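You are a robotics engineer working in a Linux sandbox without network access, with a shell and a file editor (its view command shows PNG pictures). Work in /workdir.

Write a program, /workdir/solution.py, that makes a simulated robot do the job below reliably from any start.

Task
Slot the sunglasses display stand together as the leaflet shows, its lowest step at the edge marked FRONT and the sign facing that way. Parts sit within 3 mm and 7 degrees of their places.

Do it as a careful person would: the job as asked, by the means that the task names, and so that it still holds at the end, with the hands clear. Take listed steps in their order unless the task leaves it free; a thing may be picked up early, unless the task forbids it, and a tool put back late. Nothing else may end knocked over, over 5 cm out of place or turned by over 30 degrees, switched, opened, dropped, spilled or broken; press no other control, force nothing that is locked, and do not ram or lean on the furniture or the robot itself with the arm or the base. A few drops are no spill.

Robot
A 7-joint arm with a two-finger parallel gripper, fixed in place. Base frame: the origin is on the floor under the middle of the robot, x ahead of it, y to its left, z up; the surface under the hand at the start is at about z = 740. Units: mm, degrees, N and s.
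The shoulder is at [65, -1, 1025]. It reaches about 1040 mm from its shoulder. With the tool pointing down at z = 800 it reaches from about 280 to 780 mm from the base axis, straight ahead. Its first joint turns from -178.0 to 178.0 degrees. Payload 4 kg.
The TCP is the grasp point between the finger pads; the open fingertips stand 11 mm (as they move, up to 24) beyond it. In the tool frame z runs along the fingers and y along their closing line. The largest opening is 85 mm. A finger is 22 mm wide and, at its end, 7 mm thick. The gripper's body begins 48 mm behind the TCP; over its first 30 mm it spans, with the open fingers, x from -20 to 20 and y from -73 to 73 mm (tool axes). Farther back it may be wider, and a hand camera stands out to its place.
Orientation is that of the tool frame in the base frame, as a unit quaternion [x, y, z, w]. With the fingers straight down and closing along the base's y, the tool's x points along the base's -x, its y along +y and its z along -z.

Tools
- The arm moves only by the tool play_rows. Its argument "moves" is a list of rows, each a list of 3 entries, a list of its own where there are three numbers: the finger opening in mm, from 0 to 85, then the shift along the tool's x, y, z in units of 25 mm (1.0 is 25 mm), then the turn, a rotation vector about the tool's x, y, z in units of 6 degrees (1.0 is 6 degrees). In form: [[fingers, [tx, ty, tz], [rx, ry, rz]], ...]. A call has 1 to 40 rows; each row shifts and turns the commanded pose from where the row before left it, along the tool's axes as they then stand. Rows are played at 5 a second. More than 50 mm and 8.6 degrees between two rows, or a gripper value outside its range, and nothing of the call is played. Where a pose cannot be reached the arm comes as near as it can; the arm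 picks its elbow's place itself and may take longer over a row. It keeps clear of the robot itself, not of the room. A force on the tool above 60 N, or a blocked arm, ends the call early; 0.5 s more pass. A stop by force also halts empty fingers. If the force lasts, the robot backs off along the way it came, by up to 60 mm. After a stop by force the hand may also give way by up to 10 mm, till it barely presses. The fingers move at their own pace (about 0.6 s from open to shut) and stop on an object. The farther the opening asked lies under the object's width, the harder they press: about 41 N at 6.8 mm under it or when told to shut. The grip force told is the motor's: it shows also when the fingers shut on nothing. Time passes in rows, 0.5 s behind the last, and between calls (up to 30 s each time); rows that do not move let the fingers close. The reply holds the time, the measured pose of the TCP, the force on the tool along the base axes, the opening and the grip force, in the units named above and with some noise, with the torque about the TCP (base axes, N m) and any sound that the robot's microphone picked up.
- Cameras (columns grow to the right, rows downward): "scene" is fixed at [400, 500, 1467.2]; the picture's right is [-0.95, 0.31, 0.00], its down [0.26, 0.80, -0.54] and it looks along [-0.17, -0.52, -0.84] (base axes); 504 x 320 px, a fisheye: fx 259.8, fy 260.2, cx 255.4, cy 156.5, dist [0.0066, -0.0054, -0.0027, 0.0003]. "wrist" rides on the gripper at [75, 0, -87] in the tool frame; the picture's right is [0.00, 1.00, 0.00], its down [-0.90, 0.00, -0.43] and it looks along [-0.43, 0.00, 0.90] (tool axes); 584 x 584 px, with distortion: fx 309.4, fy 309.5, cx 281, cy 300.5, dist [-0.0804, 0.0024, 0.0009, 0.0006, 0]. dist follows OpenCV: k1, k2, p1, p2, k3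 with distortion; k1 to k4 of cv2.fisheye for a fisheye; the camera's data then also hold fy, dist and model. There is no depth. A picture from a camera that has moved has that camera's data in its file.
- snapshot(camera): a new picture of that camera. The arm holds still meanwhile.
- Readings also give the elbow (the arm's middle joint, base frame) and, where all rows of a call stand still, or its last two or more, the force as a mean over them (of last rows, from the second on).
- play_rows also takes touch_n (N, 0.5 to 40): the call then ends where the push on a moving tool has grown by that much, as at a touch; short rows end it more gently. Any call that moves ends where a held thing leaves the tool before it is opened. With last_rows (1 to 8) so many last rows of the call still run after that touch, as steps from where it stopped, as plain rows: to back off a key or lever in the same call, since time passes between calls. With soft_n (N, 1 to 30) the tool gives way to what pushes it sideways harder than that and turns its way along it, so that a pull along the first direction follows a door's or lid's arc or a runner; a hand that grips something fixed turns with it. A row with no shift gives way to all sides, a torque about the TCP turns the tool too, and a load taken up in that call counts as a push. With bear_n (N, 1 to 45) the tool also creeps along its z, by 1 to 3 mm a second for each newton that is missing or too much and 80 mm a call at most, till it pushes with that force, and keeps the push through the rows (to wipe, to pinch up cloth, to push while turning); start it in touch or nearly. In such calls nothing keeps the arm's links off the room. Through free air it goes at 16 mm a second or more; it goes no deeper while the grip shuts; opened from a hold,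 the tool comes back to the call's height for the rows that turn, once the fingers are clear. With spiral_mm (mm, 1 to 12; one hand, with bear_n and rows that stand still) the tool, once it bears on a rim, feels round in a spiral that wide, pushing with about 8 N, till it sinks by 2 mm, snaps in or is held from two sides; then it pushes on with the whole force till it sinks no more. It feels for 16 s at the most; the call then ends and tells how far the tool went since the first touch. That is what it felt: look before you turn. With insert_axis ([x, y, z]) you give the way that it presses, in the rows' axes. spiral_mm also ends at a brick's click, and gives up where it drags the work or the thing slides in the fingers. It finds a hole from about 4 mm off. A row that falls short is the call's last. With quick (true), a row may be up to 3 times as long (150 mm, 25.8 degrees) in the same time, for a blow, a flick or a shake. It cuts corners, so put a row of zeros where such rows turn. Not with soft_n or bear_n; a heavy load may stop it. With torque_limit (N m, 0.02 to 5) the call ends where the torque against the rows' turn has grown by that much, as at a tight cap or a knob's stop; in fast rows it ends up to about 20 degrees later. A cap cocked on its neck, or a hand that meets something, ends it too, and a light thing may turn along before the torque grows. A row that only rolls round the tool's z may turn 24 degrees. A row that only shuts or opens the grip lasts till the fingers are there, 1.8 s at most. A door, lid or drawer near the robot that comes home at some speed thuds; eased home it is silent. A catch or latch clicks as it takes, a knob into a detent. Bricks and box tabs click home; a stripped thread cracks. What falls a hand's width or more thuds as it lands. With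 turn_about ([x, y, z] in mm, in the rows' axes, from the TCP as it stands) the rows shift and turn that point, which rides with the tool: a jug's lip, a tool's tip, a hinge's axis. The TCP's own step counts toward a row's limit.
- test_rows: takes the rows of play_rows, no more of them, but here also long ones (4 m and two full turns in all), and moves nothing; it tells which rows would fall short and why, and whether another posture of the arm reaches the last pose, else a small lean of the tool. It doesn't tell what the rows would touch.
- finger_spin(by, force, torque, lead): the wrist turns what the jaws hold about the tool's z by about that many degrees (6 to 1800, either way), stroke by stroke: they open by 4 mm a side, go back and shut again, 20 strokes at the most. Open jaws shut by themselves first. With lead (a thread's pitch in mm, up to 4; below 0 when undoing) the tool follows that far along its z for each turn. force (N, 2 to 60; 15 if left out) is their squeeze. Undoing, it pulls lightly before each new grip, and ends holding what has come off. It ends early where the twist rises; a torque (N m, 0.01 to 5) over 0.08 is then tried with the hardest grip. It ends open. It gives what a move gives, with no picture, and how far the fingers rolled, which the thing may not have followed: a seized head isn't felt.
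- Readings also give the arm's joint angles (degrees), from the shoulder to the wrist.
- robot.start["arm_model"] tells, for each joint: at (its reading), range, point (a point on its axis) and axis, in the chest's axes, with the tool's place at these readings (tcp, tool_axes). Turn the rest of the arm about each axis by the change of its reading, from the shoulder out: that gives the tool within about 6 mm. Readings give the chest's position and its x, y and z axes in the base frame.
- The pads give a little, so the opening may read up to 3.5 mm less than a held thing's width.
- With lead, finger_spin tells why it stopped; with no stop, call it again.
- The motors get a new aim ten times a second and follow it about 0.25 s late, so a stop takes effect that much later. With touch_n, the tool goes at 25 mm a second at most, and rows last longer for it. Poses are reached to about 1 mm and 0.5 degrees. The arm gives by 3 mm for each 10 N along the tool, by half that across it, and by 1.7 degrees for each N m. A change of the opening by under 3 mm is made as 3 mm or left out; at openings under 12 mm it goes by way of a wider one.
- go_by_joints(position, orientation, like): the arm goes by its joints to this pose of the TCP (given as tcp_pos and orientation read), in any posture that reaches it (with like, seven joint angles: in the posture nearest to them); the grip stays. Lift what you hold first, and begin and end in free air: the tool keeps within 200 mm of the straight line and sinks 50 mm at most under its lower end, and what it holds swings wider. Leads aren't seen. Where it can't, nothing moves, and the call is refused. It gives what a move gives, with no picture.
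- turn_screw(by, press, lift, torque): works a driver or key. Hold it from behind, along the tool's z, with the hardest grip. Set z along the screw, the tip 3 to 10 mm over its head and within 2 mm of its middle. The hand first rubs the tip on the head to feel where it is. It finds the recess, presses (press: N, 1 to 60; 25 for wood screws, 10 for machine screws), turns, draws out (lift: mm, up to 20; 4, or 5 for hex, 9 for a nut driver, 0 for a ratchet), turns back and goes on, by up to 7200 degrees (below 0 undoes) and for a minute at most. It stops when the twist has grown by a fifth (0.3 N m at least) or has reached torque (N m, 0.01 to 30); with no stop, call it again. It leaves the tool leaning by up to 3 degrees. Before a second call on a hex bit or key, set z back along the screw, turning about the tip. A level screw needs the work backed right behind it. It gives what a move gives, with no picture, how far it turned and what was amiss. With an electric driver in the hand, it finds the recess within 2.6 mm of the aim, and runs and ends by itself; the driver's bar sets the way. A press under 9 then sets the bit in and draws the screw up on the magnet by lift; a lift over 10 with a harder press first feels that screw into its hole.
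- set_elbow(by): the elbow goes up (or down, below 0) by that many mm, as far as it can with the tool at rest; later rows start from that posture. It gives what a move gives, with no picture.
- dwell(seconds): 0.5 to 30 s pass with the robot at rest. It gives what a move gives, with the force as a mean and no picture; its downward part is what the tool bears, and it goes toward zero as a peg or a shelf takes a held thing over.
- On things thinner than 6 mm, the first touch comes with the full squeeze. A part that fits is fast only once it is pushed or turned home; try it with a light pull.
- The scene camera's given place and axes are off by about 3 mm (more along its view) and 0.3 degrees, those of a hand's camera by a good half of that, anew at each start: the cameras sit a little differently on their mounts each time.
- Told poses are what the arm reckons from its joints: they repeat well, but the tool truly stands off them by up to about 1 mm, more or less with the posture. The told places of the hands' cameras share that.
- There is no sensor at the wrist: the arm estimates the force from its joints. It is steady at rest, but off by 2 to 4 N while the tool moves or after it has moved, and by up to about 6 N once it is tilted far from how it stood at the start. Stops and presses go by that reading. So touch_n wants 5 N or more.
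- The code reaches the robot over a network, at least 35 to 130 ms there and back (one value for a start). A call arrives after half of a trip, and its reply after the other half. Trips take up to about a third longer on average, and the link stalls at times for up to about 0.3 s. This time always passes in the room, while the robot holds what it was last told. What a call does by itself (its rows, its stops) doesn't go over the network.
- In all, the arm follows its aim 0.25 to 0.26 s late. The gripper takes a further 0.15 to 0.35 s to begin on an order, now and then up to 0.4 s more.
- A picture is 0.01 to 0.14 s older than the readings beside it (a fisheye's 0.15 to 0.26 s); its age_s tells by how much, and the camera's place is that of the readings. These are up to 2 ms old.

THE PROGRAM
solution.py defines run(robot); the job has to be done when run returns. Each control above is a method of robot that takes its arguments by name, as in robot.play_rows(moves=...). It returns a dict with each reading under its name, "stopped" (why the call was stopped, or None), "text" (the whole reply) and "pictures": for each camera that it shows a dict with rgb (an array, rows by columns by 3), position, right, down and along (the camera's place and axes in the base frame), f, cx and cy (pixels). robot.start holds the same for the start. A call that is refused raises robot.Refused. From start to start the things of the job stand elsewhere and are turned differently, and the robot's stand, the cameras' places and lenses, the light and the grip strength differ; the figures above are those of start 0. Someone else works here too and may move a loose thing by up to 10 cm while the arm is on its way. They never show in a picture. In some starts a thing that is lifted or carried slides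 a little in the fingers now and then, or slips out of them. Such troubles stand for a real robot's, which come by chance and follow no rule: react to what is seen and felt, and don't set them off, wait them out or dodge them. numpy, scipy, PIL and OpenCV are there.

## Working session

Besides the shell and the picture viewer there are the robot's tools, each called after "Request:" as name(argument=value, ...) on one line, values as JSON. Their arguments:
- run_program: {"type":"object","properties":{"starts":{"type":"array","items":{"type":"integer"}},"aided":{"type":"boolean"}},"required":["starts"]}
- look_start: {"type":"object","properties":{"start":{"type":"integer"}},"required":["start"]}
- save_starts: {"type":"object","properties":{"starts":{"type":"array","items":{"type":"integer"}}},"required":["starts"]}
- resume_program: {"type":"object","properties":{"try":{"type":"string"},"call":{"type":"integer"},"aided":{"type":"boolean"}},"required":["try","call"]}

Start 0 reads:
clock: 0.0
tcp_pos: [106.0, 431.1, 1038.7]
orientation: [0.001, 1.0, -0.001, -0.001]
force: [0.0, 0.0, 0.0]
ft_torque: [0.0, 0.0, 0.0]
grip_width: 85.2
finger_force: 0.1
joint angles: [83.6, 17.9, -0.1, 86.3, 0.0, 75.9, 96.2]
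elbow: [80.0, 127.9, 1425.1]
chest position: [0.1, -0.1, 1024.8]
chest axes: [[1.0, 0.0, 0.0], [0.0, 1.0, 0.0], [0.0, 0.0, 1.0]]
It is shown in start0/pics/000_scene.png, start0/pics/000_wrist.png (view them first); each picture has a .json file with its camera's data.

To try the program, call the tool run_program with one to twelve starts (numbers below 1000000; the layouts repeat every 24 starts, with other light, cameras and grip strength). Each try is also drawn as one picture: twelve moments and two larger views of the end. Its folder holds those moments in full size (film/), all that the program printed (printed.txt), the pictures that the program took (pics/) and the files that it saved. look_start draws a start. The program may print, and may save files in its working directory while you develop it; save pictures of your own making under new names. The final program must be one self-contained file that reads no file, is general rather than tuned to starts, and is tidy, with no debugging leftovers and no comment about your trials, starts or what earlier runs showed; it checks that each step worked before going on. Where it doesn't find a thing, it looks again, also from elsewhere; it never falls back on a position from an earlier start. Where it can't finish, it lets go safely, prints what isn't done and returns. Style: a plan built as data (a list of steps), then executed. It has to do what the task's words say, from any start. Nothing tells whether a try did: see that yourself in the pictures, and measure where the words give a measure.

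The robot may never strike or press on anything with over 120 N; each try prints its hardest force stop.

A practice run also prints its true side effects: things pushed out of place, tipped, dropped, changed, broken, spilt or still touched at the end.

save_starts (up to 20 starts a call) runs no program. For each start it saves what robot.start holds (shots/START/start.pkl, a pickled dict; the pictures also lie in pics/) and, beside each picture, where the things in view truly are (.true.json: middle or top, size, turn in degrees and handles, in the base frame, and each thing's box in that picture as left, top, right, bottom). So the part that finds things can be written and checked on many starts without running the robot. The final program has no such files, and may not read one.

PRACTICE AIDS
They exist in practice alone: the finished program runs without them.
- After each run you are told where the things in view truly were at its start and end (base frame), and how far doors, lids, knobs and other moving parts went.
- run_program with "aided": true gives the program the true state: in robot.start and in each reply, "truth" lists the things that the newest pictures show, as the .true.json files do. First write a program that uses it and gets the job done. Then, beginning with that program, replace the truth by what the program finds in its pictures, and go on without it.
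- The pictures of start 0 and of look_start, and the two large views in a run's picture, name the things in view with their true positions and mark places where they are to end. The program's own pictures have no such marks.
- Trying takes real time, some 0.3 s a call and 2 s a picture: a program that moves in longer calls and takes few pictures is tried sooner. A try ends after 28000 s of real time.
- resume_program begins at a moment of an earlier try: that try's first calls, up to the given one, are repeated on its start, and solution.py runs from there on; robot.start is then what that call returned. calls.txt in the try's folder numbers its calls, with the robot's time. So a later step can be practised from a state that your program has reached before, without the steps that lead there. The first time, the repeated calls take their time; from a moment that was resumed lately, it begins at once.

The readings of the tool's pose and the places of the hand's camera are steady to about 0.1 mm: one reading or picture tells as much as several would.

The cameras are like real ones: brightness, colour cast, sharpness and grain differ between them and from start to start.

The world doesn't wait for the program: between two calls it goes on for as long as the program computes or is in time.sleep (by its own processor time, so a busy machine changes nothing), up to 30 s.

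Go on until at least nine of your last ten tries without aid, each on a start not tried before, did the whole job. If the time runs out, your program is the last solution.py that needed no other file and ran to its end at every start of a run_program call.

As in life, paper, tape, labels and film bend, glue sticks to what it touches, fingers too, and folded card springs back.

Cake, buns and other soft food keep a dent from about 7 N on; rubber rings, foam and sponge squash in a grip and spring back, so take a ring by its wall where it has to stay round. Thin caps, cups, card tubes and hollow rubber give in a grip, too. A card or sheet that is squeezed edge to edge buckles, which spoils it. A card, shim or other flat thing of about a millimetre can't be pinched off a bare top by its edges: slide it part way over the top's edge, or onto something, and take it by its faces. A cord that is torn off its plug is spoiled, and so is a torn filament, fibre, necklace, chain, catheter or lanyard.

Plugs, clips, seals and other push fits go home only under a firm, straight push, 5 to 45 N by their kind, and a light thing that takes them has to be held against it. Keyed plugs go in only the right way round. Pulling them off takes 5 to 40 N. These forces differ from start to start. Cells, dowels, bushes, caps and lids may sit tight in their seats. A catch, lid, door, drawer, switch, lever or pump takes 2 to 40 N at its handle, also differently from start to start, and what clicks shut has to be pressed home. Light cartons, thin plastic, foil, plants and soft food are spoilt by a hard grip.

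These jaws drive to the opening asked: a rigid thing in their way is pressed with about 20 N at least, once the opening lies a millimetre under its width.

```bash
cd /workdir; ls -laR . | head -50; cat start0/pics/*.json; nproc; python3 -V; python3 -c "import cv2, scipy, numpy; print(cv2.__version__, scipy.__version__, numpy.__version__)"
```

```text
.:
total 16
drwxr-xr-x  4 agent agent 4096 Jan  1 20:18 .
drwxr-xr-x 22 root  root  4096 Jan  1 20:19 ..
drwxr-xr-x  2 agent agent 4096 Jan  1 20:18 pics
drwxr-xr-x  3 agent agent 4096 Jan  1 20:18 start0

./pics:
total 8
drwxr-xr-x 2 agent agent 4096 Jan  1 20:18 .
drwxr-xr-x 4 agent agent 4096 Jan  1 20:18 ..

./start0:
total 12
drwxr-xr-x 3 agent agent 4096 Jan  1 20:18 .
drwxr-xr-x 4 agent agent 4096 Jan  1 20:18 ..
drwxr-xr-x 2 agent agent 4096 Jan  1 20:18 pics

./start0/pics:
total 680
drwxr-xr-x 2 agent agent   4096 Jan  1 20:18 .
drwxr-xr-x 3 agent agent   4096 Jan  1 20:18 ..
-rw-r--r-- 1 agent agent    273 Jan  1  1970 000_scene.json
-rw-r--r-- 1 agent agent 228620 Jan  1  1970 000_scene.png
-rw-r--r-- 1 agent agent    271 Jan  1  1970 000_wrist.json
-rw-r--r-- 1 agent agent 447891 Jan  1  1970 000_wrist.png
{"position": [400.0, 500.0, 1467.2], "right": [-0.9517, 0.3071, 0.0], "down": [0.2582, 0.8002, -0.5413], "along": [-0.1663, -0.5152, -0.8408], "f": 259.8, "cx": 255.4, "cy": 156.5, "fy": 260.2, "dist": [0.0066, -0.0054, -0.0027, 0.0003], "model": "fisheye", "age_s": 0.219}{"position": [31.4, 432.8, 1127.2], "right": [0.0009, 1.0, -0.0028], "down": [0.9031, 0.0004, 0.4294], "along": [0.4294, -0.0029, -0.9031], "f": 309.4, "cx": 281.0, "cy": 300.5, "fy": 309.5, "dist": [-0.0804, 0.0024, 0.0009, 0.0006, 0], "model": "radial", "age_s": 0.015}2
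Python 3.13.15
4.12.0 1.16.1 2.3.5
```

View /workdir/start0/pics/000_scene.png

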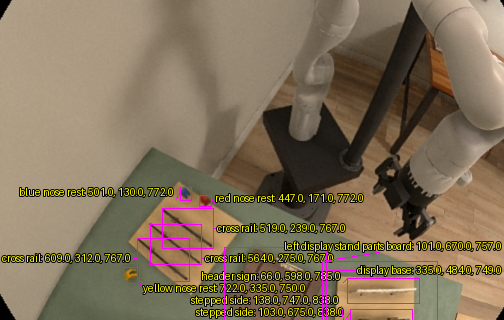

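View /workdir/start0/pics/000_wrist.png

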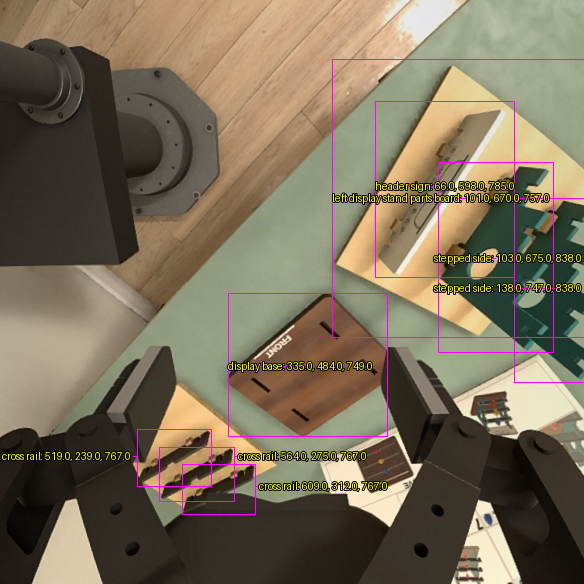

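Request:
save_starts(starts=[0,1,2,3,4,5,6,7,8,9,10,11])

```text
shots/0: start.pkl, pics/000_scene.true.json, pics/000_wrist.true.json
shots/1: start.pkl, pics/000_scene.true.json, pics/000_wrist.true.json
shots/2: start.pkl, pics/000_scene.true.json, pics/000_wrist.true.json
shots/3: start.pkl, pics/000_scene.true.json, pics/000_wrist.true.json
shots/4: start.pkl, pics/000_scene.true.json, pics/000_wrist.true.json
shots/5: start.pkl, pics/000_scene.true.json, pics/000_wrist.true.json
shots/6: start.pkl, pics/000_scene.true.json, pics/000_wrist.true.json
shots/7: start.pkl, pics/000_scene.true.json, pics/000_wrist.true.json
shots/8: start.pkl, pics/000_scene.true.json, pics/000_wrist.true.json
shots/9: start.pkl, pics/000_scene.true.json, pics/000_wrist.true.json
shots/10: start.pkl, pics/000_scene.true.json, pics/000_wrist.true.json
shots/11: start.pkl, pics/000_scene.true.json, pics/000_wrist.true.json
```

Request:
look_start(start=1)

```text
clock: 0.0
tcp_pos: [404.3, 252.5, 1077.7]
orientation: [0.0, 1.0, 0.0, 0.0]
force: [0.0, 0.0, 0.0]
ft_torque: [0.0, 0.0, 0.0]
grip_width: 85.2
finger_force: 0.1
joint angles: [20.9, 17.3, -21.2, 81.2, 6.3, 82.6, 137.9]
elbow: [177.0, 38.9, 1426.9]
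chest position: [-0.0, 0.1, 1024.7]
chest axes: [[1.0, 0.0, 0.0], [0.0, 1.0, 0.0], [0.0, 0.0, 1.0]]
pictures: runs/002_start1/pics/000_scene.png, runs/002_start1/pics/000_wrist.png
```

```bash
cd /workdir; ls -R shots/0 runs; python3 -c "
import json
for c in ['scene','wrist']:
    d=json.load(open(f'shots/0/pics/000_{c}.true.json'))
    print(type(d))
    if isinstance(d,dict):
        for k,v in d.items():
            if isinstance(v,list):
                for x in v: print(k,x)
            else: print(k,v)
    else:
        for x in d: print(x)
import pickle
s=pickle.load(open('shots/0/start.pkl','rb'))
for k,v in s.items():
    if k=='pictures':
        for c,p in v.items(): print(c,{a:(b if a!='rgb' else b.shape) for a,b in p.items()})
    else: print(k,v)
"
```

```text
runs:
002_start1

runs/002_start1:
pics

runs/002_start1/pics:
000_scene.json
000_scene.png
000_wrist.json
000_wrist.png

shots/0:
pics
start.pkl

shots/0/pics:
000_scene.json
000_scene.png
000_scene.true.json
000_wrist.json
000_wrist.png
000_wrist.true.json
<class 'dict'>
time_s 0.0
things {'name': 'stepped side', 'centre': [103.0, 675.0, 838.0], 'size': [6.0, 156.0, 172.0], 'yaw': -116.0, 'tilt': 0, 'foot_top_z': [752.0, 923.0], 'box': [350, 309, 412, 333]}
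things {'name': 'stepped side', 'centre': [138.0, 747.0, 838.0], 'size': [6.0, 156.0, 172.0], 'yaw': -116.0, 'tilt': 0, 'foot_top_z': [752.0, 923.0], 'box': [345, 335, 412, 368]}
things {'name': 'cross rail', 'centre': [519.0, 239.0, 767.0], 'size': [184.0, 6.0, 30.0], 'yaw': -51.0, 'tilt': 0, 'foot_top_z': [752.0, 782.0], 'box': [162, 208, 213, 248]}
things {'name': 'red nose rest', 'centre': [447.0, 171.0, 772.0], 'size': [22.0, 20.0, 40.0], 'yaw': 33.0, 'tilt': 0, 'foot_top_z': [752.0, 792.0], 'box': [199, 195, 211, 206]}
things {'name': 'cross rail', 'centre': [564.0, 275.0, 767.0], 'size': [184.0, 6.0, 30.0], 'yaw': -51.0, 'tilt': 0, 'foot_top_z': [752.0, 782.0], 'box': [150, 224, 201, 264]}
things {'name': 'yellow nose rest', 'centre': [722.0, 335.0, 750.0], 'size': [22.0, 20.0, 40.0], 'yaw': 13.0, 'tilt': 109, 'foot_top_z': [733.0, 767.0], 'box': [123, 267, 139, 283]}
things {'name': 'cross rail', 'centre': [609.0, 312.0, 767.0], 'size': [184.0, 6.0, 30.0], 'yaw': -51.0, 'tilt': 0, 'foot_top_z': [752.0, 782.0], 'box': [137, 238, 189, 281]}
things {'name': 'blue nose rest', 'centre': [501.0, 130.0, 772.0], 'size': [22.0, 20.0, 40.0], 'yaw': -53.0, 'tilt': 0, 'foot_top_z': [752.0, 792.0], 'box': [180, 187, 191, 200]}
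things {'name': 'header sign', 'centre': [66.0, 598.0, 785.0], 'size': [184.0, 6.0, 66.0], 'yaw': -26.0, 'tilt': 0, 'foot_top_z': [752.0, 818.0], 'box': [347, 278, 419, 303]}
things {'name': 'display base', 'centre': [335.0, 484.0, 749.0], 'size': [210.0, 176.0, 18.0], 'yaw': -45.0, 'tilt': 0, 'foot_top_z': [740.0, 758.0], 'box': [224, 247, 326, 337]}
things {'name': 'left display stand parts board', 'centre': [101.0, 670.0, 757.0], 'size': [250.0, 250.0, 34.0], 'yaw': -26.0, 'tilt': 0, 'foot_top_z': [740.0, 774.0], 'box': [322, 261, 437, 376]}
<class 'dict'>
time_s 0.0
things {'name': 'stepped side', 'centre': [103.0, 675.0, 838.0], 'size': [6.0, 156.0, 172.0], 'yaw': -116.0, 'tilt': 0, 'foot_top_z': [752.0, 923.0], 'box': [438, 162, 553, 352]}
things {'name': 'stepped side', 'centre': [138.0, 747.0, 838.0], 'size': [6.0, 156.0, 172.0], 'yaw': -116.0, 'tilt': 0, 'foot_top_z': [752.0, 923.0], 'box': [514, 198, 600, 382]}
things {'name': 'cross rail', 'centre': [519.0, 239.0, 767.0], 'size': [184.0, 6.0, 30.0], 'yaw': -51.0, 'tilt': 0, 'foot_top_z': [752.0, 782.0], 'box': [137, 429, 211, 486]}
things {'name': 'red nose rest', 'centre': [447.0, 171.0, 772.0], 'size': [22.0, 20.0, 40.0], 'yaw': 33.0, 'tilt': 0, 'foot_top_z': [752.0, 792.0]}
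things {'name': 'cross rail', 'centre': [564.0, 275.0, 767.0], 'size': [184.0, 6.0, 30.0], 'yaw': -51.0, 'tilt': 0, 'foot_top_z': [752.0, 782.0], 'box': [159, 447, 234, 501]}
things {'name': 'yellow nose rest', 'centre': [722.0, 335.0, 750.0], 'size': [22.0, 20.0, 40.0], 'yaw': 13.0, 'tilt': 109, 'foot_top_z': [733.0, 767.0]}
things {'name': 'cross rail', 'centre': [609.0, 312.0, 767.0], 'size': [184.0, 6.0, 30.0], 'yaw': -51.0, 'tilt': 0, 'foot_top_z': [752.0, 782.0], 'box': [182, 464, 255, 514]}
things {'name': 'blue nose rest', 'centre': [501.0, 130.0, 772.0], 'size': [22.0, 20.0, 40.0], 'yaw': -53.0, 'tilt': 0, 'foot_top_z': [752.0, 792.0]}
things {'name': 'header sign', 'centre': [66.0, 598.0, 785.0], 'size': [184.0, 6.0, 66.0], 'yaw': -26.0, 'tilt': 0, 'foot_top_z': [752.0, 818.0], 'box': [375, 101, 514, 277]}
things {'name': 'display base', 'centre': [335.0, 484.0, 749.0], 'size': [210.0, 176.0, 18.0], 'yaw': -45.0, 'tilt': 0, 'foot_top_z': [740.0, 758.0], 'box': [228, 293, 387, 436]}
things {'name': 'left display stand parts board', 'centre': [101.0, 670.0, 757.0], 'size': [250.0, 250.0, 34.0], 'yaw': -26.0, 'tilt': 0, 'foot_top_z': [740.0, 774.0], 'box': [332, 59, 604, 337]}
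stopped None
text clock: 0.0
tcp_pos: [106.0, 431.1, 1038.7]
orientation: [0.001, 1.0, -0.001, -0.001]
force: [0.0, 0.0, 0.0]
ft_torque: [0.0, 0.0, 0.0]
grip_width: 85.2
finger_force: 0.1
joint angles: [83.6, 17.9, -0.1, 86.3, 0.0, 75.9, 96.2]
elbow: [80.0, 127.9, 1425.1]
chest position: [0.1, -0.1, 1024.8]
chest axes: [[1.0, 0.0, 0.0], [0.0, 1.0, 0.0], [0.0, 0.0, 1.0]]
clock 0.0
tcp_pos [106.0, 431.1, 1038.7]
orientation [0.001, 1.0, -0.001, -0.001]
force [0.0, 0.0, 0.0]
ft_torque [0.0, 0.0, 0.0]
grip_width 85.2
finger_force 0.1
joint angles [83.6, 17.9, -0.1, 86.3, 0.0, 75.9, 96.2]
elbow [80.0, 127.9, 1425.1]
chest position [0.1, -0.1, 1024.8]
chest axes [[1.0, 0.0, 0.0], [0.0, 1.0, 0.0], [0.0, 0.0, 1.0]]
scene {'position': array([ 400. ,  500. , 1467.2]), 'right': array([-0.9517,  0.3071,  0.    ]), 'down': array([ 0.2582,  0.8002, -0.5413]), 'along': array([-0.1663, -0.5152, -0.8408]), 'f': 259.8, 'cx': 255.4, 'cy': 156.5, 'fy': 260.2, 'dist': array([ 0.0066, -0.0054, -0.0027,  0.0003]), 'model': 'fisheye', 'age_s': 0.219, 'rgb': (320, 504, 3)}
wrist {'position': array([  31.4,  432.8, 1127.2]), 'right': array([ 9.0e-04,  1.0e+00, -2.8e-03]), 'down': array([9.031e-01, 4.000e-04, 4.294e-01]), 'along': array([ 0.4294, -0.0029, -0.9031]), 'f': 309.4, 'cx': 281.0, 'cy': 300.5, 'fy': 309.5, 'dist': array([-0.0804,  0.0024,  0.0009,  0.0006,  0.    ]), 'model': 'radial', 'age_s': 0.015, 'rgb': (584, 584, 3)}
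arm_model {'at': [83.58, 17.87, -0.14, 86.3, 0.0, 75.93, 96.22], 'range': [[-175.0, 175.0], [-126.0, 126.0], [-175.0, 175.0], [2.0, 145.0], [-175.0, 175.0], [-117.0, 117.0], [-175.0, 175.0]], 'point': [[60.0, 0.0, -128.4], [65.3, -0.6, 0.0], [78.9, 62.8, 200.2], [79.8, 127.7, 400.5], [95.5, 329.3, 349.4], [106.6, 431.4, 323.5], [106.2, 431.1, 156.1]], 'axis': [[0.0, 0.0, 1.0], [-0.9937, 0.1118, 0.0], [-0.0343, -0.305, -0.9518], [-0.994, 0.1095, 0.0008], [-0.1059, -0.9638, 0.2448], [-0.994, 0.1095, 0.0008], [0.001, 0.0017, 1.0]], 'slides': [False, False, False, False, False, False, False], 'tcp': [106.1, 430.9, 14.0], 'tool_axes': [[-1.0, 0.0011, 0.001], [0.001, 1.0, -0.0017], [-0.001, -0.0017, -1.0]]}
```

View /workdir/runs/002_start1/pics/000_wrist.png

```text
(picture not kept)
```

View /workdir/runs/002_start1/pics/000_scene.png

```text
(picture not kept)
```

Request:
save_starts(starts=[12,13,14,15,16,17,18,19,20,21,22,23])

```text
shots/12: start.pkl, pics/000_scene.true.json, pics/000_wrist.true.json
shots/13: start.pkl, pics/000_scene.true.json, pics/000_wrist.true.json
shots/14: start.pkl, pics/000_scene.true.json, pics/000_wrist.true.json
shots/15: start.pkl, pics/000_scene.true.json, pics/000_wrist.true.json
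shots/16: start.pkl, pics/000_scene.true.json, pics/000_wrist.true.json
shots/17: start.pkl, pics/000_scene.true.json, pics/000_wrist.true.json
shots/18: start.pkl, pics/000_scene.true.json, pics/000_wrist.true.json
shots/19: start.pkl, pics/000_scene.true.json, pics/000_wrist.true.json
shots/20: start.pkl, pics/000_scene.true.json, pics/000_wrist.true.json
shots/21: start.pkl, pics/000_scene.true.json, pics/000_wrist.true.json
shots/22: start.pkl, pics/000_scene.true.json, pics/000_wrist.true.json
shots/23: start.pkl, pics/000_scene.true.json, pics/000_wrist.true.json
```

```bash
cd /workdir; mkdir -p dev; cat > dev/mont.py <<'E'
import pickle, numpy as np, cv2, sys
for name,rng in (('a',range(0,12)),('b',range(12,24))):
    ims=[]
    for i in rng:
        s=pickle.load(open(f'shots/{i}/start.pkl','rb'))
        im=s['pictures']['scene']['rgb'][:,:,::-1].copy()
        im=cv2.resize(im,(504,320))
        cv2.putText(im,str(i),(5,25),0,0.8,(0,0,255),2)
        ims.append(im)
    cv2.imwrite(f'dev/scene_{name}.png',np.vstack([np.hstack(ims[k:k+3]) for k in range(0,12,3)]))
    ims=[]
    for i in rng:
        s=pickle.load(open(f'shots/{i}/start.pkl','rb'))
        im=s['pictures']['wrist']['rgb'][:,:,::-1].copy()
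        im=cv2.resize(im,(420,420))
        cv2.putText(im,str(i),(5,25),0,0.8,(0,0,255),2)
        ims.append(im)
    cv2.imwrite(f'dev/wrist_{name}.png',np.vstack([np.hstack(ims[k:k+4]) for k in range(0,12,4)]))
E
python3 dev/mont.py
python3 -c "
import json,pickle
for i in range(24):
    s=pickle.load(open(f'shots/{i}/start.pkl','rb'))
    print('==',i,s['tcp_pos'],s['orientation'],s['chest position'],s['pictures']['scene']['position'],s['pictures']['scene']['rgb'].shape,s['pictures']['wrist']['rgb'].shape,s['pictures']['wrist']['f'])
    T={}
    for c in ['scene','wrist']:
        for x in json.load(open(f'shots/{i}/pics/000_{c}.true.json'))['things']:
            T[(x['name'],tuple(x['centre']))]=x
    print('; '.join(f\"{k[0].split()[0][:4]} {x['centre'][0]:.0f},{x['centre'][1]:.0f},{x['centre'][2]:.0f} y{x['yaw']:.0f}\"+(f' t{x[\"tilt\"]}' if x['tilt'] else '') for k,x in sorted(T.items())))
    if i==0: S=set()
    S|={(k[0],tuple(x['size'])) for k,x in T.items()}
print(S)
"
```

```text
== 0 [106.0, 431.1, 1038.7] [0.001, 1.0, -0.001, -0.001] [0.1, -0.1, 1024.8] [ 400.   500.  1467.2] (320, 504, 3) (584, 584, 3) 309.4
blue 501,130,772 y-53; cros 519,239,767 y-51; cros 564,275,767 y-51; cros 609,312,767 y-51; disp 335,484,749 y-45; head 66,598,785 y-26; left 101,670,757 y-26; red 447,171,772 y33; step 103,675,838 y-116; step 138,747,838 y-116; yell 722,335,750 y13 t109
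== 1 [404.3, 252.5, 1077.7] [0.0, 1.0, 0.0, 0.0] [-0.0, 0.1, 1024.7] [ 220.   500.  1467.2] (320, 504, 3) (584, 584, 3) 309.4
blue 521,188,772 y166; cros 610,214,767 y-63; cros 661,240,767 y-63; cros 713,266,767 y-63; disp 441,448,749 y-45; head 143,614,785 y-62; red 538,244,772 y-49; righ 627,223,751 y-63; step 218,654,838 y-152; step 289,692,838 y-152; yell 674,279,772 y-165
== 2 [333.1, 318.0, 998.6] [0.0, 1.0, 0.0, 0.001] [0.0, 0.0, 1024.8] [ 400.   650.  1307.2] (320, 504, 3) (584, 584, 3) 309.4
blue 509,119,772 y-85; cros 513,231,767 y-30; cros 542,281,767 y-30; cros 571,331,767 y-30; disp 335,484,749 y-45; head 111,606,785 y-45; red 435,221,772 y-179; righ 523,248,751 y-30; step 170,666,838 y-135; step 227,723,838 y-135; yell 404,251,772 y-149
== 3 [258.0, 380.4, 1052.1] [0.0, 1.0, 0.0, 0.0] [-0.1, 0.0, 1024.9] [ 220.   500.  1467.2] (320, 504, 3) (584, 584, 3) 309.4
blue 528,230,772 y-65; cros 546,315,767 y-49; cros 589,353,767 y-49; cros 633,391,767 y-49; disp 371,519,749 y-45; head 50,699,785 y-48; red 584,224,772 y-141; righ 561,328,751 y-49; step 113,756,838 y-138; step 173,809,838 y-138; yell 597,108,750 y-32 t109
== 4 [151.6, 434.1, 1021.5] [0.0, 1.0, 0.0, 0.0] [-0.1, 0.2, 1024.9] [ 220.   650.  1307.2] (320, 504, 3) (584, 584, 3) 309.4
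blue 436,167,772 y-116; cros 512,181,767 y-62; cros 563,208,767 y-62; cros 614,236,767 y-62; disp 335,413,749 y-45; head 17,624,785 y-52; left 81,673,757 y-52; red 340,190,750 y-108 t109; step 85,676,838 y-142; step 148,725,838 y-142; yell 492,30,772 y160
== 5 [483.5, 248.3, 1004.5] [0.0, 1.0, 0.0, 0.0] [-0.1, -0.2, 1024.8] [  50.   500.  1307.2] (320, 504, 3) (584, 584, 3) 309.4
blue 573,281,772 y68; cros 639,180,767 y-45; cros 680,221,767 y-45; cros 721,262,767 y-45; disp 477,413,749 y-45; disp 727,583,873 y-33; head 207,521,785 y-26; red 611,-40,750 y143 t109; righ 653,194,751 y-45; step 245,598,838 y-116; step 280,670,838 y-116; yell 678,387,750 y153 t90
== 6 [38.9, 458.2, 991.8] [0.0, 1.0, 0.0, 0.0] [0.1, -0.1, 1024.7] [ 400.   500.  1307.2] (320, 504, 3) (584, 584, 3) 309.4
blue 516,337,750 y-132 t90; cros 570,180,767 y-42; cros 609,223,767 y-42; cros 648,266,767 y-42; disp 406,413,749 y-45; head 44,616,785 y-51; left 106,666,757 y-51; red 575,-36,750 y74 t109; step 110,669,838 y-141; step 172,720,838 y-141; yell 451,232,772 y174
== 7 [383.3, 290.5, 1034.9] [0.0, 1.0, 0.0, 0.0] [0.2, 0.1, 1024.9] [  50.   650.  1307.2] (320, 504, 3) (584, 584, 3) 309.4
blue 432,42,750 y174 t90; cros 583,109,767 y-50; cros 627,147,767 y-50; cros 671,184,767 y-50; disp 406,342,749 y-45; disp 539,624,873 y-42; head 134,516,785 y-55; left 200,561,757 y-55; red 454,195,750 y-119 t90; righ 598,122,751 y-50; step 204,564,838 y-145; step 270,609,838 y-145; yell 529,-32,750 y-88 t90
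== 8 [479.1, 256.2, 1043.2] [0.0, 1.0, 0.0, 0.0] [-0.2, -0.2, 1024.9] [  50.   650.  1467.2] (320, 504, 3) (584, 584, 3) 309.4
blue 649,97,772 y52; cros 686,160,767 y-51; cros 732,197,767 y-51; cros 777,233,767 y-51; disp 477,413,749 y-45; head 168,568,785 y-61; red 594,5,750 y33 t109; righ 702,173,751 y-51; step 242,609,838 y-151; step 312,648,838 y-151; yell 579,215,772 y170
== 9 [30.0, 375.7, 1086.4] [0.0, 1.0, 0.0, -0.001] [0.0, 0.0, 1024.9] [  50.   500.  1307.2] (320, 504, 3) (584, 584, 3) 309.4
blue 616,310,772 y-60; cros 595,212,767 y-41; cros 634,256,767 y-41; cros 672,299,767 y-41; head 191,572,785 y-43; red 548,116,772 y-169; step 249,634,838 y-133; step 303,693,838 y-133; yell 630,82,772 y-15
== 10 [365.5, 279.1, 1074.9] [0.0, 1.0, 0.0, 0.0] [-0.3, -0.1, 1024.7] [  50.   650.  1467.2] (320, 504, 3) (584, 584, 3) 309.4
blue 562,116,772 y16; cros 606,241,767 y-58; cros 655,272,767 y-58; cros 704,303,767 y-58; disp 406,484,749 y-45; head 54,692,785 y-67; red 608,181,772 y-44; righ 622,252,751 y-58; step 133,725,838 y-157; step 206,756,838 y-157; yell 615,129,772 y98
== 11 [376.8, 275.9, 1090.6] [-0.001, 1.0, 0.0, -0.001] [-0.0, -0.1, 1024.8] [ 220.   650.  1307.2] (320, 504, 3) (584, 584, 3) 309.4
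blue 498,282,772 y50; cros 567,188,767 y-49; cros 611,227,767 y-49; cros 654,265,767 y-49; disp 406,413,749 y-45; head 67,619,785 y-64; red 446,193,772 y-176; righ 582,201,751 y-49; step 143,657,838 y-154; step 215,692,838 y-154; yell 496,67,750 y130 t90
== 12 [165.5, 428.9, 990.6] [0.0, 1.0, 0.0, 0.0] [-0.2, 0.1, 1024.7] [ 220.   650.  1307.2] (320, 504, 3) (584, 584, 3) 309.4
blue 451,416,751 y141 t90; cros 493,229,767 y-53; cros 539,264,767 y-53; cros 586,298,767 y-53; disp 335,484,749 y-45; head 31,643,785 y-23; left 63,716,757 y-23; red 659,394,750 y-100 t109; step 65,721,838 y-113; step 96,794,838 y-113; yell 676,329,750 y-151 t109
== 13 [454.8, 68.6, 1025.0] [0.0, 1.0, 0.0, 0.0] [-0.0, -0.2, 1024.7] [ 220.   650.  1467.2] (320, 504, 3) (584, 584, 3) 309.4
blue 453,416,750 y-26 t109; cros 523,271,767 y-51; cros 569,308,767 y-51; cros 614,344,767 y-51; head 9,685,785 y-40; red 415,264,772 y36; righ 539,284,751 y-51; step 64,750,838 y-130; step 115,811,838 y-130; yell 461,198,772 y132
== 14 [159.2, 431.7, 1038.2] [0.0, 1.0, 0.001, 0.0] [-0.1, -0.0, 1024.8] [ 220.   650.  1307.2] (320, 504, 3) (584, 584, 3) 309.4
blue 573,15,750 y11 t109; cros 615,209,767 y-45; cros 656,250,767 y-45; cros 697,291,767 y-45; disp 441,448,749 y-45; head 109,619,785 y-29; left 148,689,757 y-29; red 576,183,772 y-95; step 150,693,838 y-119; step 189,763,838 y-119; yell 717,377,751 y-155 t104
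== 15 [62.9, 455.6, 998.3] [0.0, 1.0, 0.0, 0.0] [0.0, -0.0, 1024.7] [  50.   650.  1307.2] (320, 504, 3) (584, 584, 3) 309.4
blue 523,100,772 y104; cros 525,202,767 y-41; cros 563,246,767 y-41; cros 601,290,767 y-41; disp 335,484,749 y-45; head 55,624,785 y-29; left 94,693,757 y-29; red 390,222,772 y115; step 96,698,838 y-119; step 135,768,838 y-119; yell 500,403,750 y65 t90
== 16 [308.4, 300.3, 1043.2] [0.0, 1.0, 0.0, 0.0] [-0.1, -0.0, 1024.8] [ 400.   650.  1307.2] (320, 504, 3) (584, 584, 3) 309.4
blue 733,124,750 y-104 t90; cros 567,171,767 y-39; cros 604,216,767 y-39; cros 640,261,767 y-39; disp 406,413,749 y-45; head 111,596,785 y-58; red 377,234,750 y-55 t109; righ 580,187,751 y-39; step 183,641,838 y-148; step 251,683,838 y-148; yell 498,122,772 y-66
== 17 [264.7, 353.0, 1063.9] [-0.003, 1.0, -0.001, 0.002] [0.0, -0.1, 1024.9] [ 400.   650.  1307.2] (320, 504, 3) (584, 584, 3) 309.4
blue 428,-268,772 y100; cros 487,-175,767 y-91; cros 545,-176,767 y-91; cros 603,-177,767 y-91; head 417,475,785 y-99; left 496,463,757 y-99; red 564,-22,750 y138 t109; step 501,462,838 y171; step 581,450,838 y171; yell 319,-294,750 y40 t109
== 18 [419.5, 99.2, 1091.3] [0.001, 1.0, 0.0, 0.001] [-0.1, 0.0, 1024.9] [ 220.   650.  1307.2] (320, 504, 3) (584, 584, 3) 309.4
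blue 517,219,772 y-69; cros 546,245,767 y-55; cros 594,278,767 y-55; cros 641,312,767 y-55; head 23,666,785 y-39; red 497,178,772 y73; righ 563,256,751 y-55; step 77,732,838 y-129; step 127,794,838 y-129; yell 426,196,750 y131 t90
== 19 [445.9, 310.6, 1067.8] [0.0, 1.0, 0.0, -0.001] [0.2, -0.1, 1024.9] [ 220.   650.  1307.1] (320, 504, 3) (584, 584, 3) 309.4
blue 511,125,772 y10; cros 546,207,767 y-41; cros 585,251,767 y-41; cros 623,294,767 y-41; disp 371,448,749 y-45; disp 596,659,873 y-56; head 110,587,785 y-39; red 542,82,772 y-63; righ 560,222,751 y-41; step 163,653,838 y-129; step 212,716,838 y-129; yell 616,399,750 y113 t109
== 20 [95.1, 449.3, 1049.3] [0.0, 1.0, 0.001, 0.001] [0.1, 0.0, 1024.7] [ 400.   650.  1467.2] (320, 504, 3) (584, 584, 3) 309.4
blue 664,44,772 y-159; cros 680,157,767 y-71; cros 735,176,767 y-71; cros 790,195,767 y-71; head 150,612,785 y-47; left 209,666,757 y-47; red 626,118,772 y92; step 212,670,838 y-137; step 271,725,838 y-137; yell 625,204,772 y65
== 21 [483.2, -97.9, 1022.2] [0.001, 1.0, 0.0, 0.001] [0.1, 0.1, 1024.9] [ 400.   650.  1307.2] (320, 504, 3) (584, 584, 3) 309.4
blue 503,-141,772 y-143; cros 553,-196,767 y-90; cros 611,-196,767 y-90; cros 669,-196,767 y-90; disp 579,105,749 y-90; head 494,483,785 y-99; red 519,-294,772 y76; righ 573,-196,751 y-90; step 578,469,838 y171; step 657,456,838 y171; yell 378,-273,750 y162 t109
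== 22 [516.5, 129.6, 1012.1] [0.0, 1.0, -0.001, 0.0] [0.2, -0.1, 1024.7] [  50.   650.  1307.2] (320, 504, 3) (584, 584, 3) 309.4
blue 557,-183,772 y-75; cros 472,-206,767 y-87; cros 530,-203,767 y-87; cros 588,-201,767 y-87; disp 529,55,749 y-90; disp 837,126,873 y-90; head 440,432,785 y-77; left 518,449,757 y-77; red 435,-132,772 y30; righ 492,-205,751 y-87; step 523,451,838 y-167; step 601,468,838 y-167; yell 364,-136,772 y-120
== 23 [240.7, 391.8, 999.7] [0.0, 1.0, 0.0, 0.0] [0.0, 0.1, 1024.8] [ 400.   500.  1467.2] (320, 504, 3) (584, 584, 3) 309.4
blue 552,83,750 y157 t90; cros 595,229,767 y-46; cros 637,270,767 y-46; cros 678,310,767 y-46; disp 441,448,749 y-45; head 114,614,785 y-24; left 147,687,757 y-24; red 757,378,750 y-167 t90; step 149,691,838 y-114; step 182,764,838 y-114; yell 494,193,772 y-140
{('red nose rest', (22.0, 20.0, 40.0)), ('right display stand parts board', (250.0, 250.0, 22.0)), ('stepped side', (6.0, 156.0, 172.0)), ('display base', (210.0, 176.0, 18.0)), ('display stand leaflet', (420.0, 193.0, 265.0)), ('blue nose rest', (22.0, 20.0, 40.0)), ('cross rail', (184.0, 6.0, 30.0)), ('left display stand parts board', (250.0, 250.0, 34.0)), ('yellow nose rest', (22.0, 20.0, 40.0)), ('header sign', (184.0, 6.0, 66.0))}
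```

View /workdir/dev/scene_a.png

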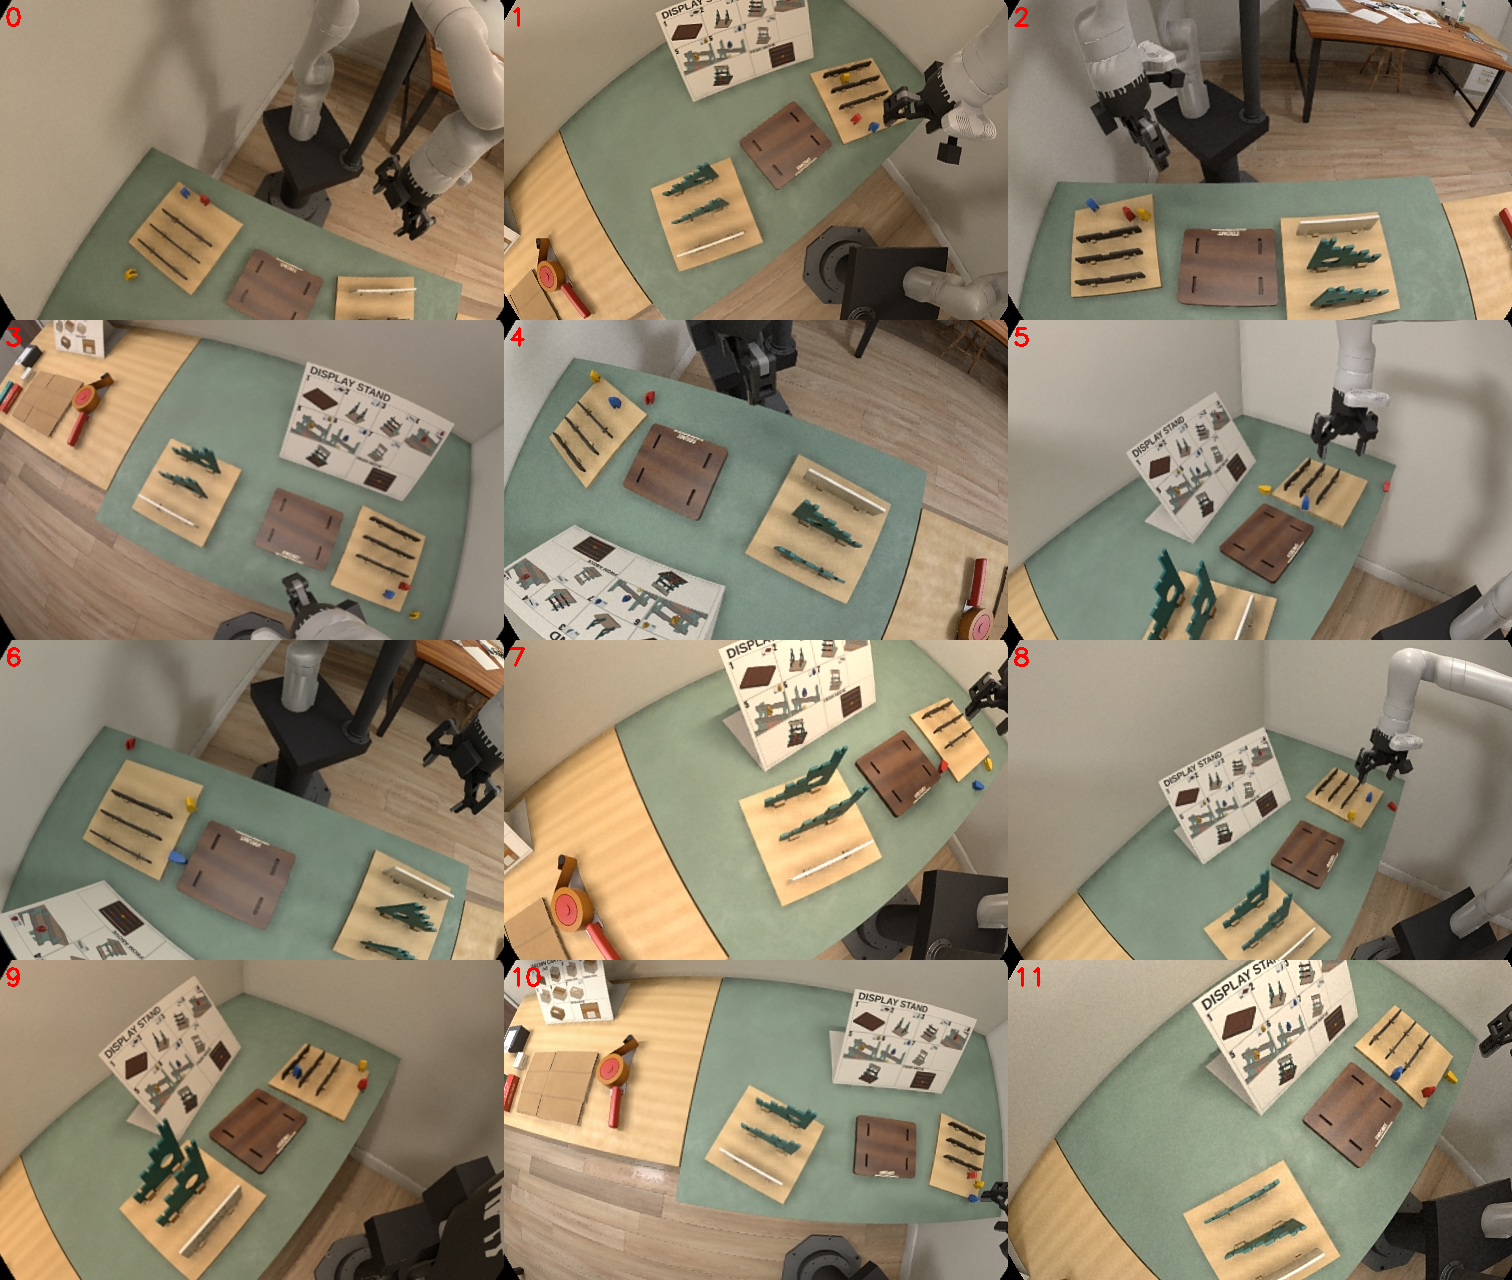

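View /workdir/dev/wrist_b.png

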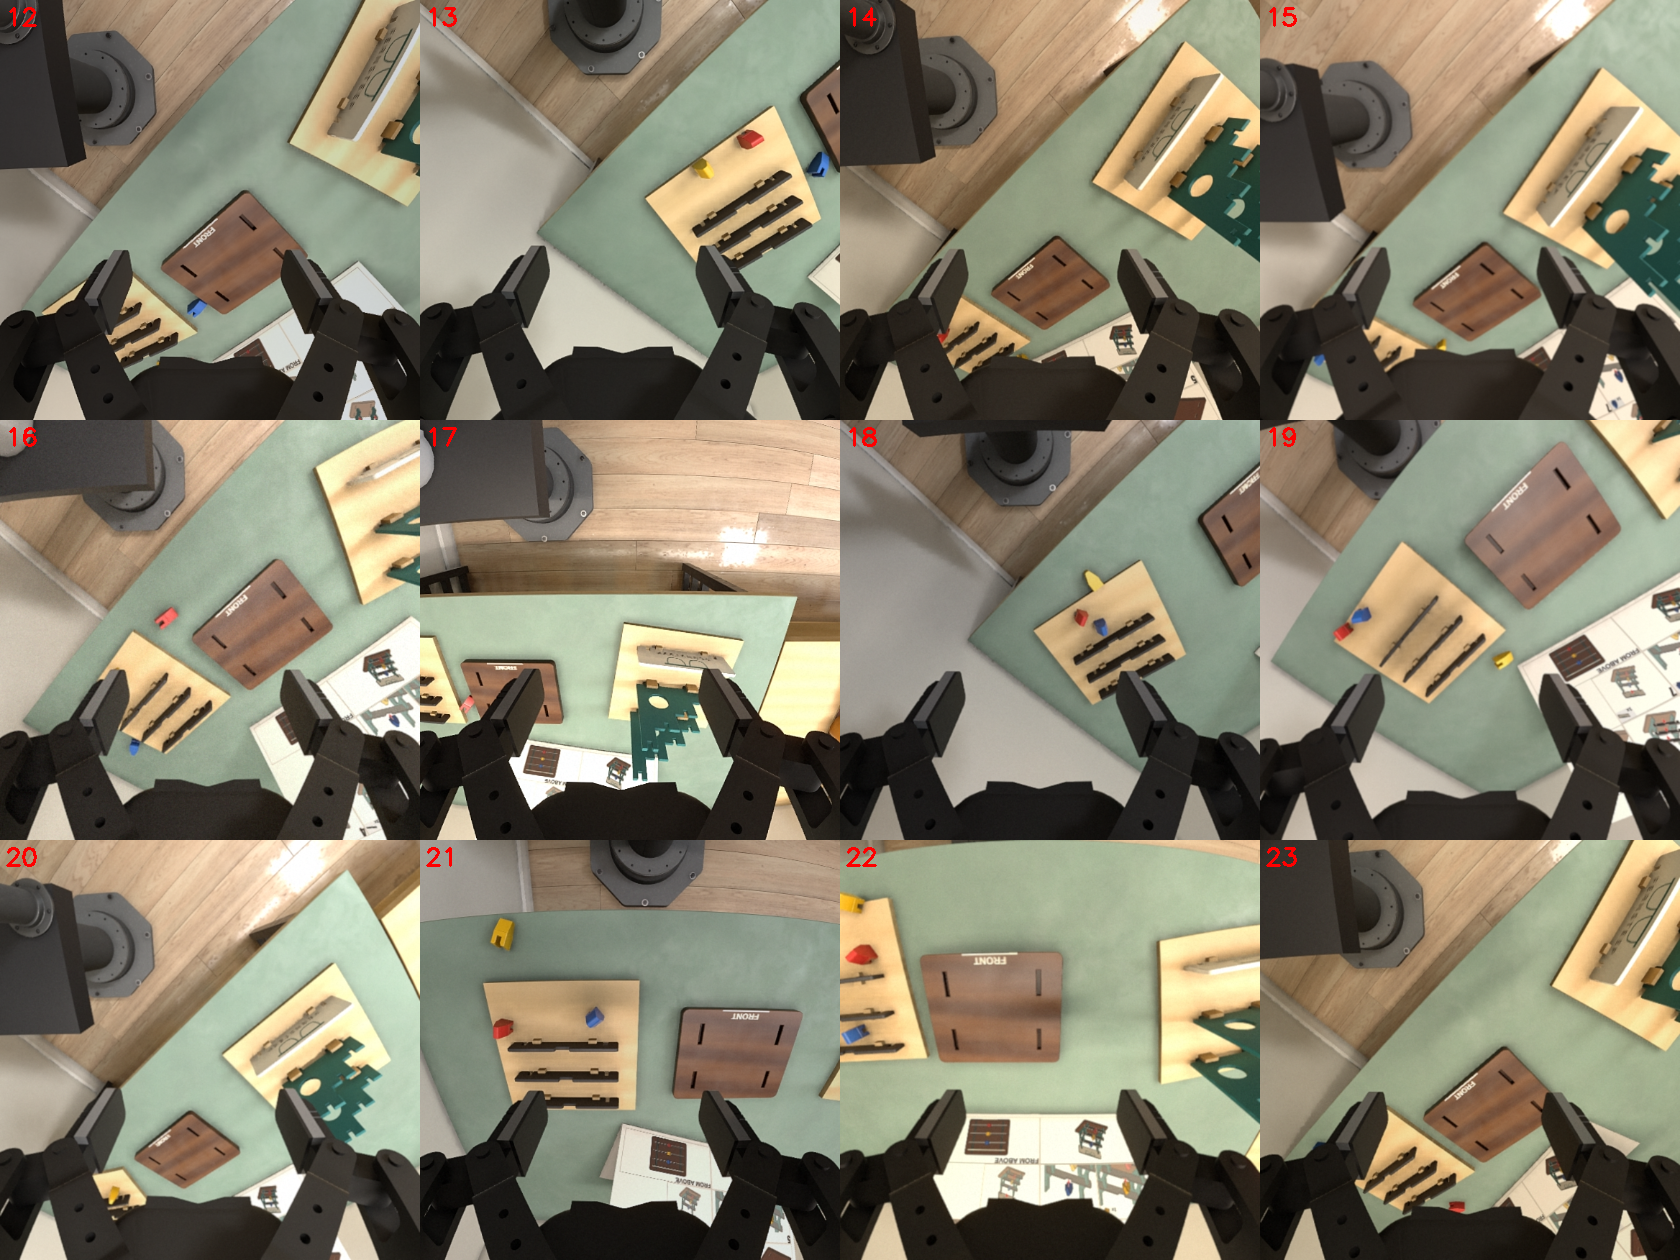

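```bash
cd /workdir; cat > dev/explib.py <<'E'
import numpy as np, pickle, json
from scipy.spatial.transform import Rotation as Rot
CAM_P=np.array([75.,0,-87]); CAM_R=np.array([[0,1,0],[-0.903,0,-0.4295],[-0.4295,0,0.903]]).T
def unit(v): v=np.array(v,float); return v/np.linalg.norm(v)
def down(yaw):
    a=np.radians(yaw); x=np.array([np.cos(a),np.sin(a),0]); z=np.array([0,0,-1.]); return np.column_stack([x,np.cross(z,x),z])
class Arm:
    def __init__(s,robot):
        s.r=robot; s.last=robot.start; s.grip=85; s.n=0; s.shots=[]
    @property
    def p(s): return np.array(s.last['tcp_pos'],float)
    @property
    def R(s): return Rot.from_quat(s.last['orientation']).as_matrix()
    def rows(s,p,R,step=40,ang=8):
        p0,R0=s.p,s.R; rv=Rot.from_matrix(R0.T@R).as_rotvec()
        n=max(1,int(np.ceil(max(np.linalg.norm(p-p0)/step,np.degrees(np.linalg.norm(rv))/ang))))
        out=[]
        for i in range(n):
            Ri=R0@Rot.from_rotvec(rv*i/n).as_matrix()
            out.append([s.grip,list(Ri.T@(p-p0)/n/25),list(np.degrees(rv)/n/6)])
        return out
    def move(s,p,R=None,step=40,**k):
        R=s.R if R is None else R; p=np.array(p,float)
        rows=s.rows(p,R,step)
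        for i in range(0,len(rows),40):
            s.last=s.r.play_rows(moves=rows[i:i+40],**k)
        print('move',np.round(p,1),'->',s.last['tcp_pos'],'rot err',np.round(np.degrees(Rot.from_matrix(R.T@s.R).as_rotvec()),2),s.last['stopped'],s.last['joint angles'],s.last['force'],list(s.last.get('pictures',{})))
        return s.last
    def snap(s,cam='wrist'):
        r=s.r.snapshot(camera=cam); s.shots.append(r); return r
    def look(s,eye,target,up):
        al=unit(np.array(target)-eye); ri=unit(np.cross(al,up)); dn=np.cross(al,ri)
        R=np.column_stack([ri,dn,al])@np.linalg.inv(CAM_R); R=Rot.from_matrix(R).as_matrix()
        s.move(np.array(eye)-R@CAM_P,R); return s.snap()
def frame(c,yaw):
    return lambda x,y,z: np.array([c[0],c[1],0])+Rot.from_euler('z',yaw,degrees=True).apply([x,y,z])
E
cat dev/explib.py > solution.py; cat >> solution.py <<'E'
def run(robot):
    a=Arm(robot)
    L=frame((837,126),-90)
    B=frame((529,55),-90)
    a.move(a.p+[0,0,60])
    print(a.last['text']); print(a.last.keys())
    up=np.array([0,0,-1.])
    r=a.look(L(0,-330,1010),L(0,-48,873),up)
    print(r['text']); print(r.keys())
    for x in (-130,0,130):
        a.look(L(x,-200,980),L(x,-30,925),up)
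        a.look(L(x,-230,900),L(x,-60,840),up)
    a.move(B(0,0,1050),down(180))
    a.move(B(0,0,900),down(180)); a.snap()
    a.move(B(0,50,830),down(180)); a.snap()
    a.move(B(0,0,1050),down(180))
    P=frame((492,-205),-87)
    a.move(P(0,0,950),down(180)); a.snap()
    a.move(P(0,0,850),down(180)); a.snap()
    a.look(P(0,-170,900),P(0,0,767),up)
    a.move(P(0,0,1050),down(180))
    Q=frame((518,449),-77)
    a.move(Q(0,0,1050),down(180)); a.snap()
    a.look(Q(0,-230,1000),Q(0,0,840),up)
    a.look(Q(0,-230,900),Q(0,-80,790),up)
    a.snap('scene')
    pickle.dump(a.shots,open('shots.pkl','wb'))
E
```

```text
(no output)
```

Request:
run_program(starts=[22], aided=true)

```text
start 22: the program ran to its end; ended at 33 s after 35 calls; force stops 0; side effects: none; picture: runs/004_start22/film.png
truly, at the start (base frame, mm): stepped side middle [523.0, 451.0, 838.0], turned -167.0 degrees; stepped side middle [601.0, 468.0, 838.0], turned -167.0 degrees; cross rail middle [472.0, -206.0, 767.0], turned -87.0 degrees; red nose rest middle [435.0, -132.0, 772.0], turned 30.0 degrees; cross rail middle [530.0, -203.0, 767.0], turned -87.0 degrees; yellow nose rest middle [364.0, -136.0, 772.0], turned -120.0 degrees; cross rail middle [588.0, -201.0, 767.0], turned -87.0 degrees; blue nose rest middle [557.0, -183.0, 772.0], turned -75.0 degrees; header sign middle [440.0, 432.0, 785.0], turned -77.0 degrees; display base middle [529.0, 55.0, 749.0], turned -90.0 degrees; display stand leaflet middle [837.0, 126.0, 873.0], turned -90.0 degrees; left display stand parts board middle [518.0, 449.0, 757.0], turned -77.0 degrees; right display stand parts board middle [492.0, -205.0, 751.0], turned -87.0 degrees
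truly, at the end (base frame, mm): stepped side middle [523.0, 451.0, 838.0], turned -167.0 degrees; stepped side middle [601.0, 468.0, 838.0], turned -167.0 degrees; header sign middle [440.0, 432.0, 785.0], turned -77.0 degrees; left display stand parts board middle [518.0, 449.0, 757.0], turned -77.0 degrees; display base middle [529.0, 55.0, 749.0], turned -90.0 degrees
 255.2, 975.4] rot err [ 0.47 -0.03 -0.08] None [10.2, 43.9, -33.6, 81.2, 80.1, 42.2, 96.2] [-1.2, -3.4, 1.5] []
move [721.6 256.  891.8] -> [720.9, 257.1, 891.4] rot err [-0.51 -0.27 -0.04] None [12.4, 47.3, -29.4, 91.3, 95.0, 37.9, 76.1] [-0.2, -3.8, 0.2] []
move [751.7 126.  974.8] -> [752.1, 126.3, 974.6] rot err [-0.17  0.12  0.2 ] None [-5.0, 37.8, -32.1, 92.3, 82.0, 28.4, 98.9] [0.9, -0.9, 0.3] []
move [721.6 126.  891.8] -> [721.0, 125.7, 892.3] rot err [ 0.36 -0.01 -0.03] None [-2.2, 42.2, -28.0, 101.7, 106.5, 27.9, 71.5] [0.1, -4.0, -2.0] []
move [751.7  -4.  974.8] -> [752.5, -4.9, 974.8] rot err [-0.26  0.12 -0.01] None [-25.9, 38.2, -39.9, 95.5, 82.1, 21.0, 111.3] [0.0, -3.7, 0.2] []
move [721.6  -4.  891.8] -> [721.0, -4.1, 891.9] rot err [ 0.26 -0.16  0.02] None [-25.3, 43.8, -38.4, 105.3, 117.6, 23.8, 76.2] [1.2, -3.3, -0.3] []
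move [ 529.   55. 1050.] -> [529.5, 56.3, 1050.1] rot err [-0.23  0.   -0.23] None [-27.7, 35.6, -63.8, 75.5, 31.3, 87.3, 147.5] [0.3, -1.7, 0.5] []
move [529.  55. 900.] -> [529.1, 54.4, 899.4] rot err [0.34 0.23 0.34] None [-26.6, 44.0, -57.8, 92.5, 40.1, 66.8, 138.8] [-0.7, -1.1, -2.2] []
move [579.  55. 830.] -> [579.0, 55.1, 829.8] rot err [ 0.  0. -0.] None [-21.8, 53.5, -52.2, 86.6, 45.6, 62.8, 139.3] [-1.3, -1.1, -3.0] []
move [ 529.   55. 1050.] -> [528.7, 54.6, 1050.7] rot err [-0.   -0.11 -0.  ] None [-28.0, 35.5, -64.1, 75.7, 31.6, 87.4, 147.3] [-1.3, -0.8, -1.6] []
move [ 492. -205.  950.] -> [492.6, -206.1, 949.8] rot err [-0.23 -0.11 -0.11] None [-61.9, 45.1, -67.8, 86.6, 42.1, 76.8, 170.5] [-0.6, -2.8, -0.8] []
move [ 492. -205.  850.] -> [491.3, -204.9, 849.4] rot err [ 0.    0.   -0.11] None [-59.6, 51.6, -61.1, 95.1, 49.5, 64.4, 164.5] [-1.6, -1.3, -1.4] []
move [ 428.  -208.4  855.7] -> [428.0, -207.4, 856.4] rot err [0.04 0.15 0.17] None [-88.8, 44.3, -68.4, 127.1, 72.2, 25.6, 153.7] [-1.0, -5.6, -0.1] []
move [ 492. -205. 1050.] -> [492.3, -205.4, 1049.5] rot err [-0.   -0.11 -0.11] None [-61.8, 41.3, -74.3, 74.3, 39.4, 91.7, 173.9] [-0.2, -3.8, -1.9] []
move [ 518.  449. 1050.] -> [520.1, 449.4, 1046.4] rot err [ 0.34  0.23 -0.  ] None [38.0, 58.8, -51.4, 17.7, 45.2, 109.8, 127.4] [-0.1, -4.2, -1.3] []
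move [399.4 421.6 961.7] -> [398.5, 422.4, 963.0] rot err [-0.23 -0.28  0.34] None [30.2, 33.7, -51.6, 99.3, 64.0, 60.0, 83.9] [0.7, -2.8, 0.0] []
move [398.4 421.4 859. ] -> [398.8, 420.7, 858.1] rot err [ 0.15  0.01 -0.19] None [34.2, 43.0, -44.8, 105.4, 76.3, 52.8, 70.5] [-0.3, -1.4, -0.2] []
```

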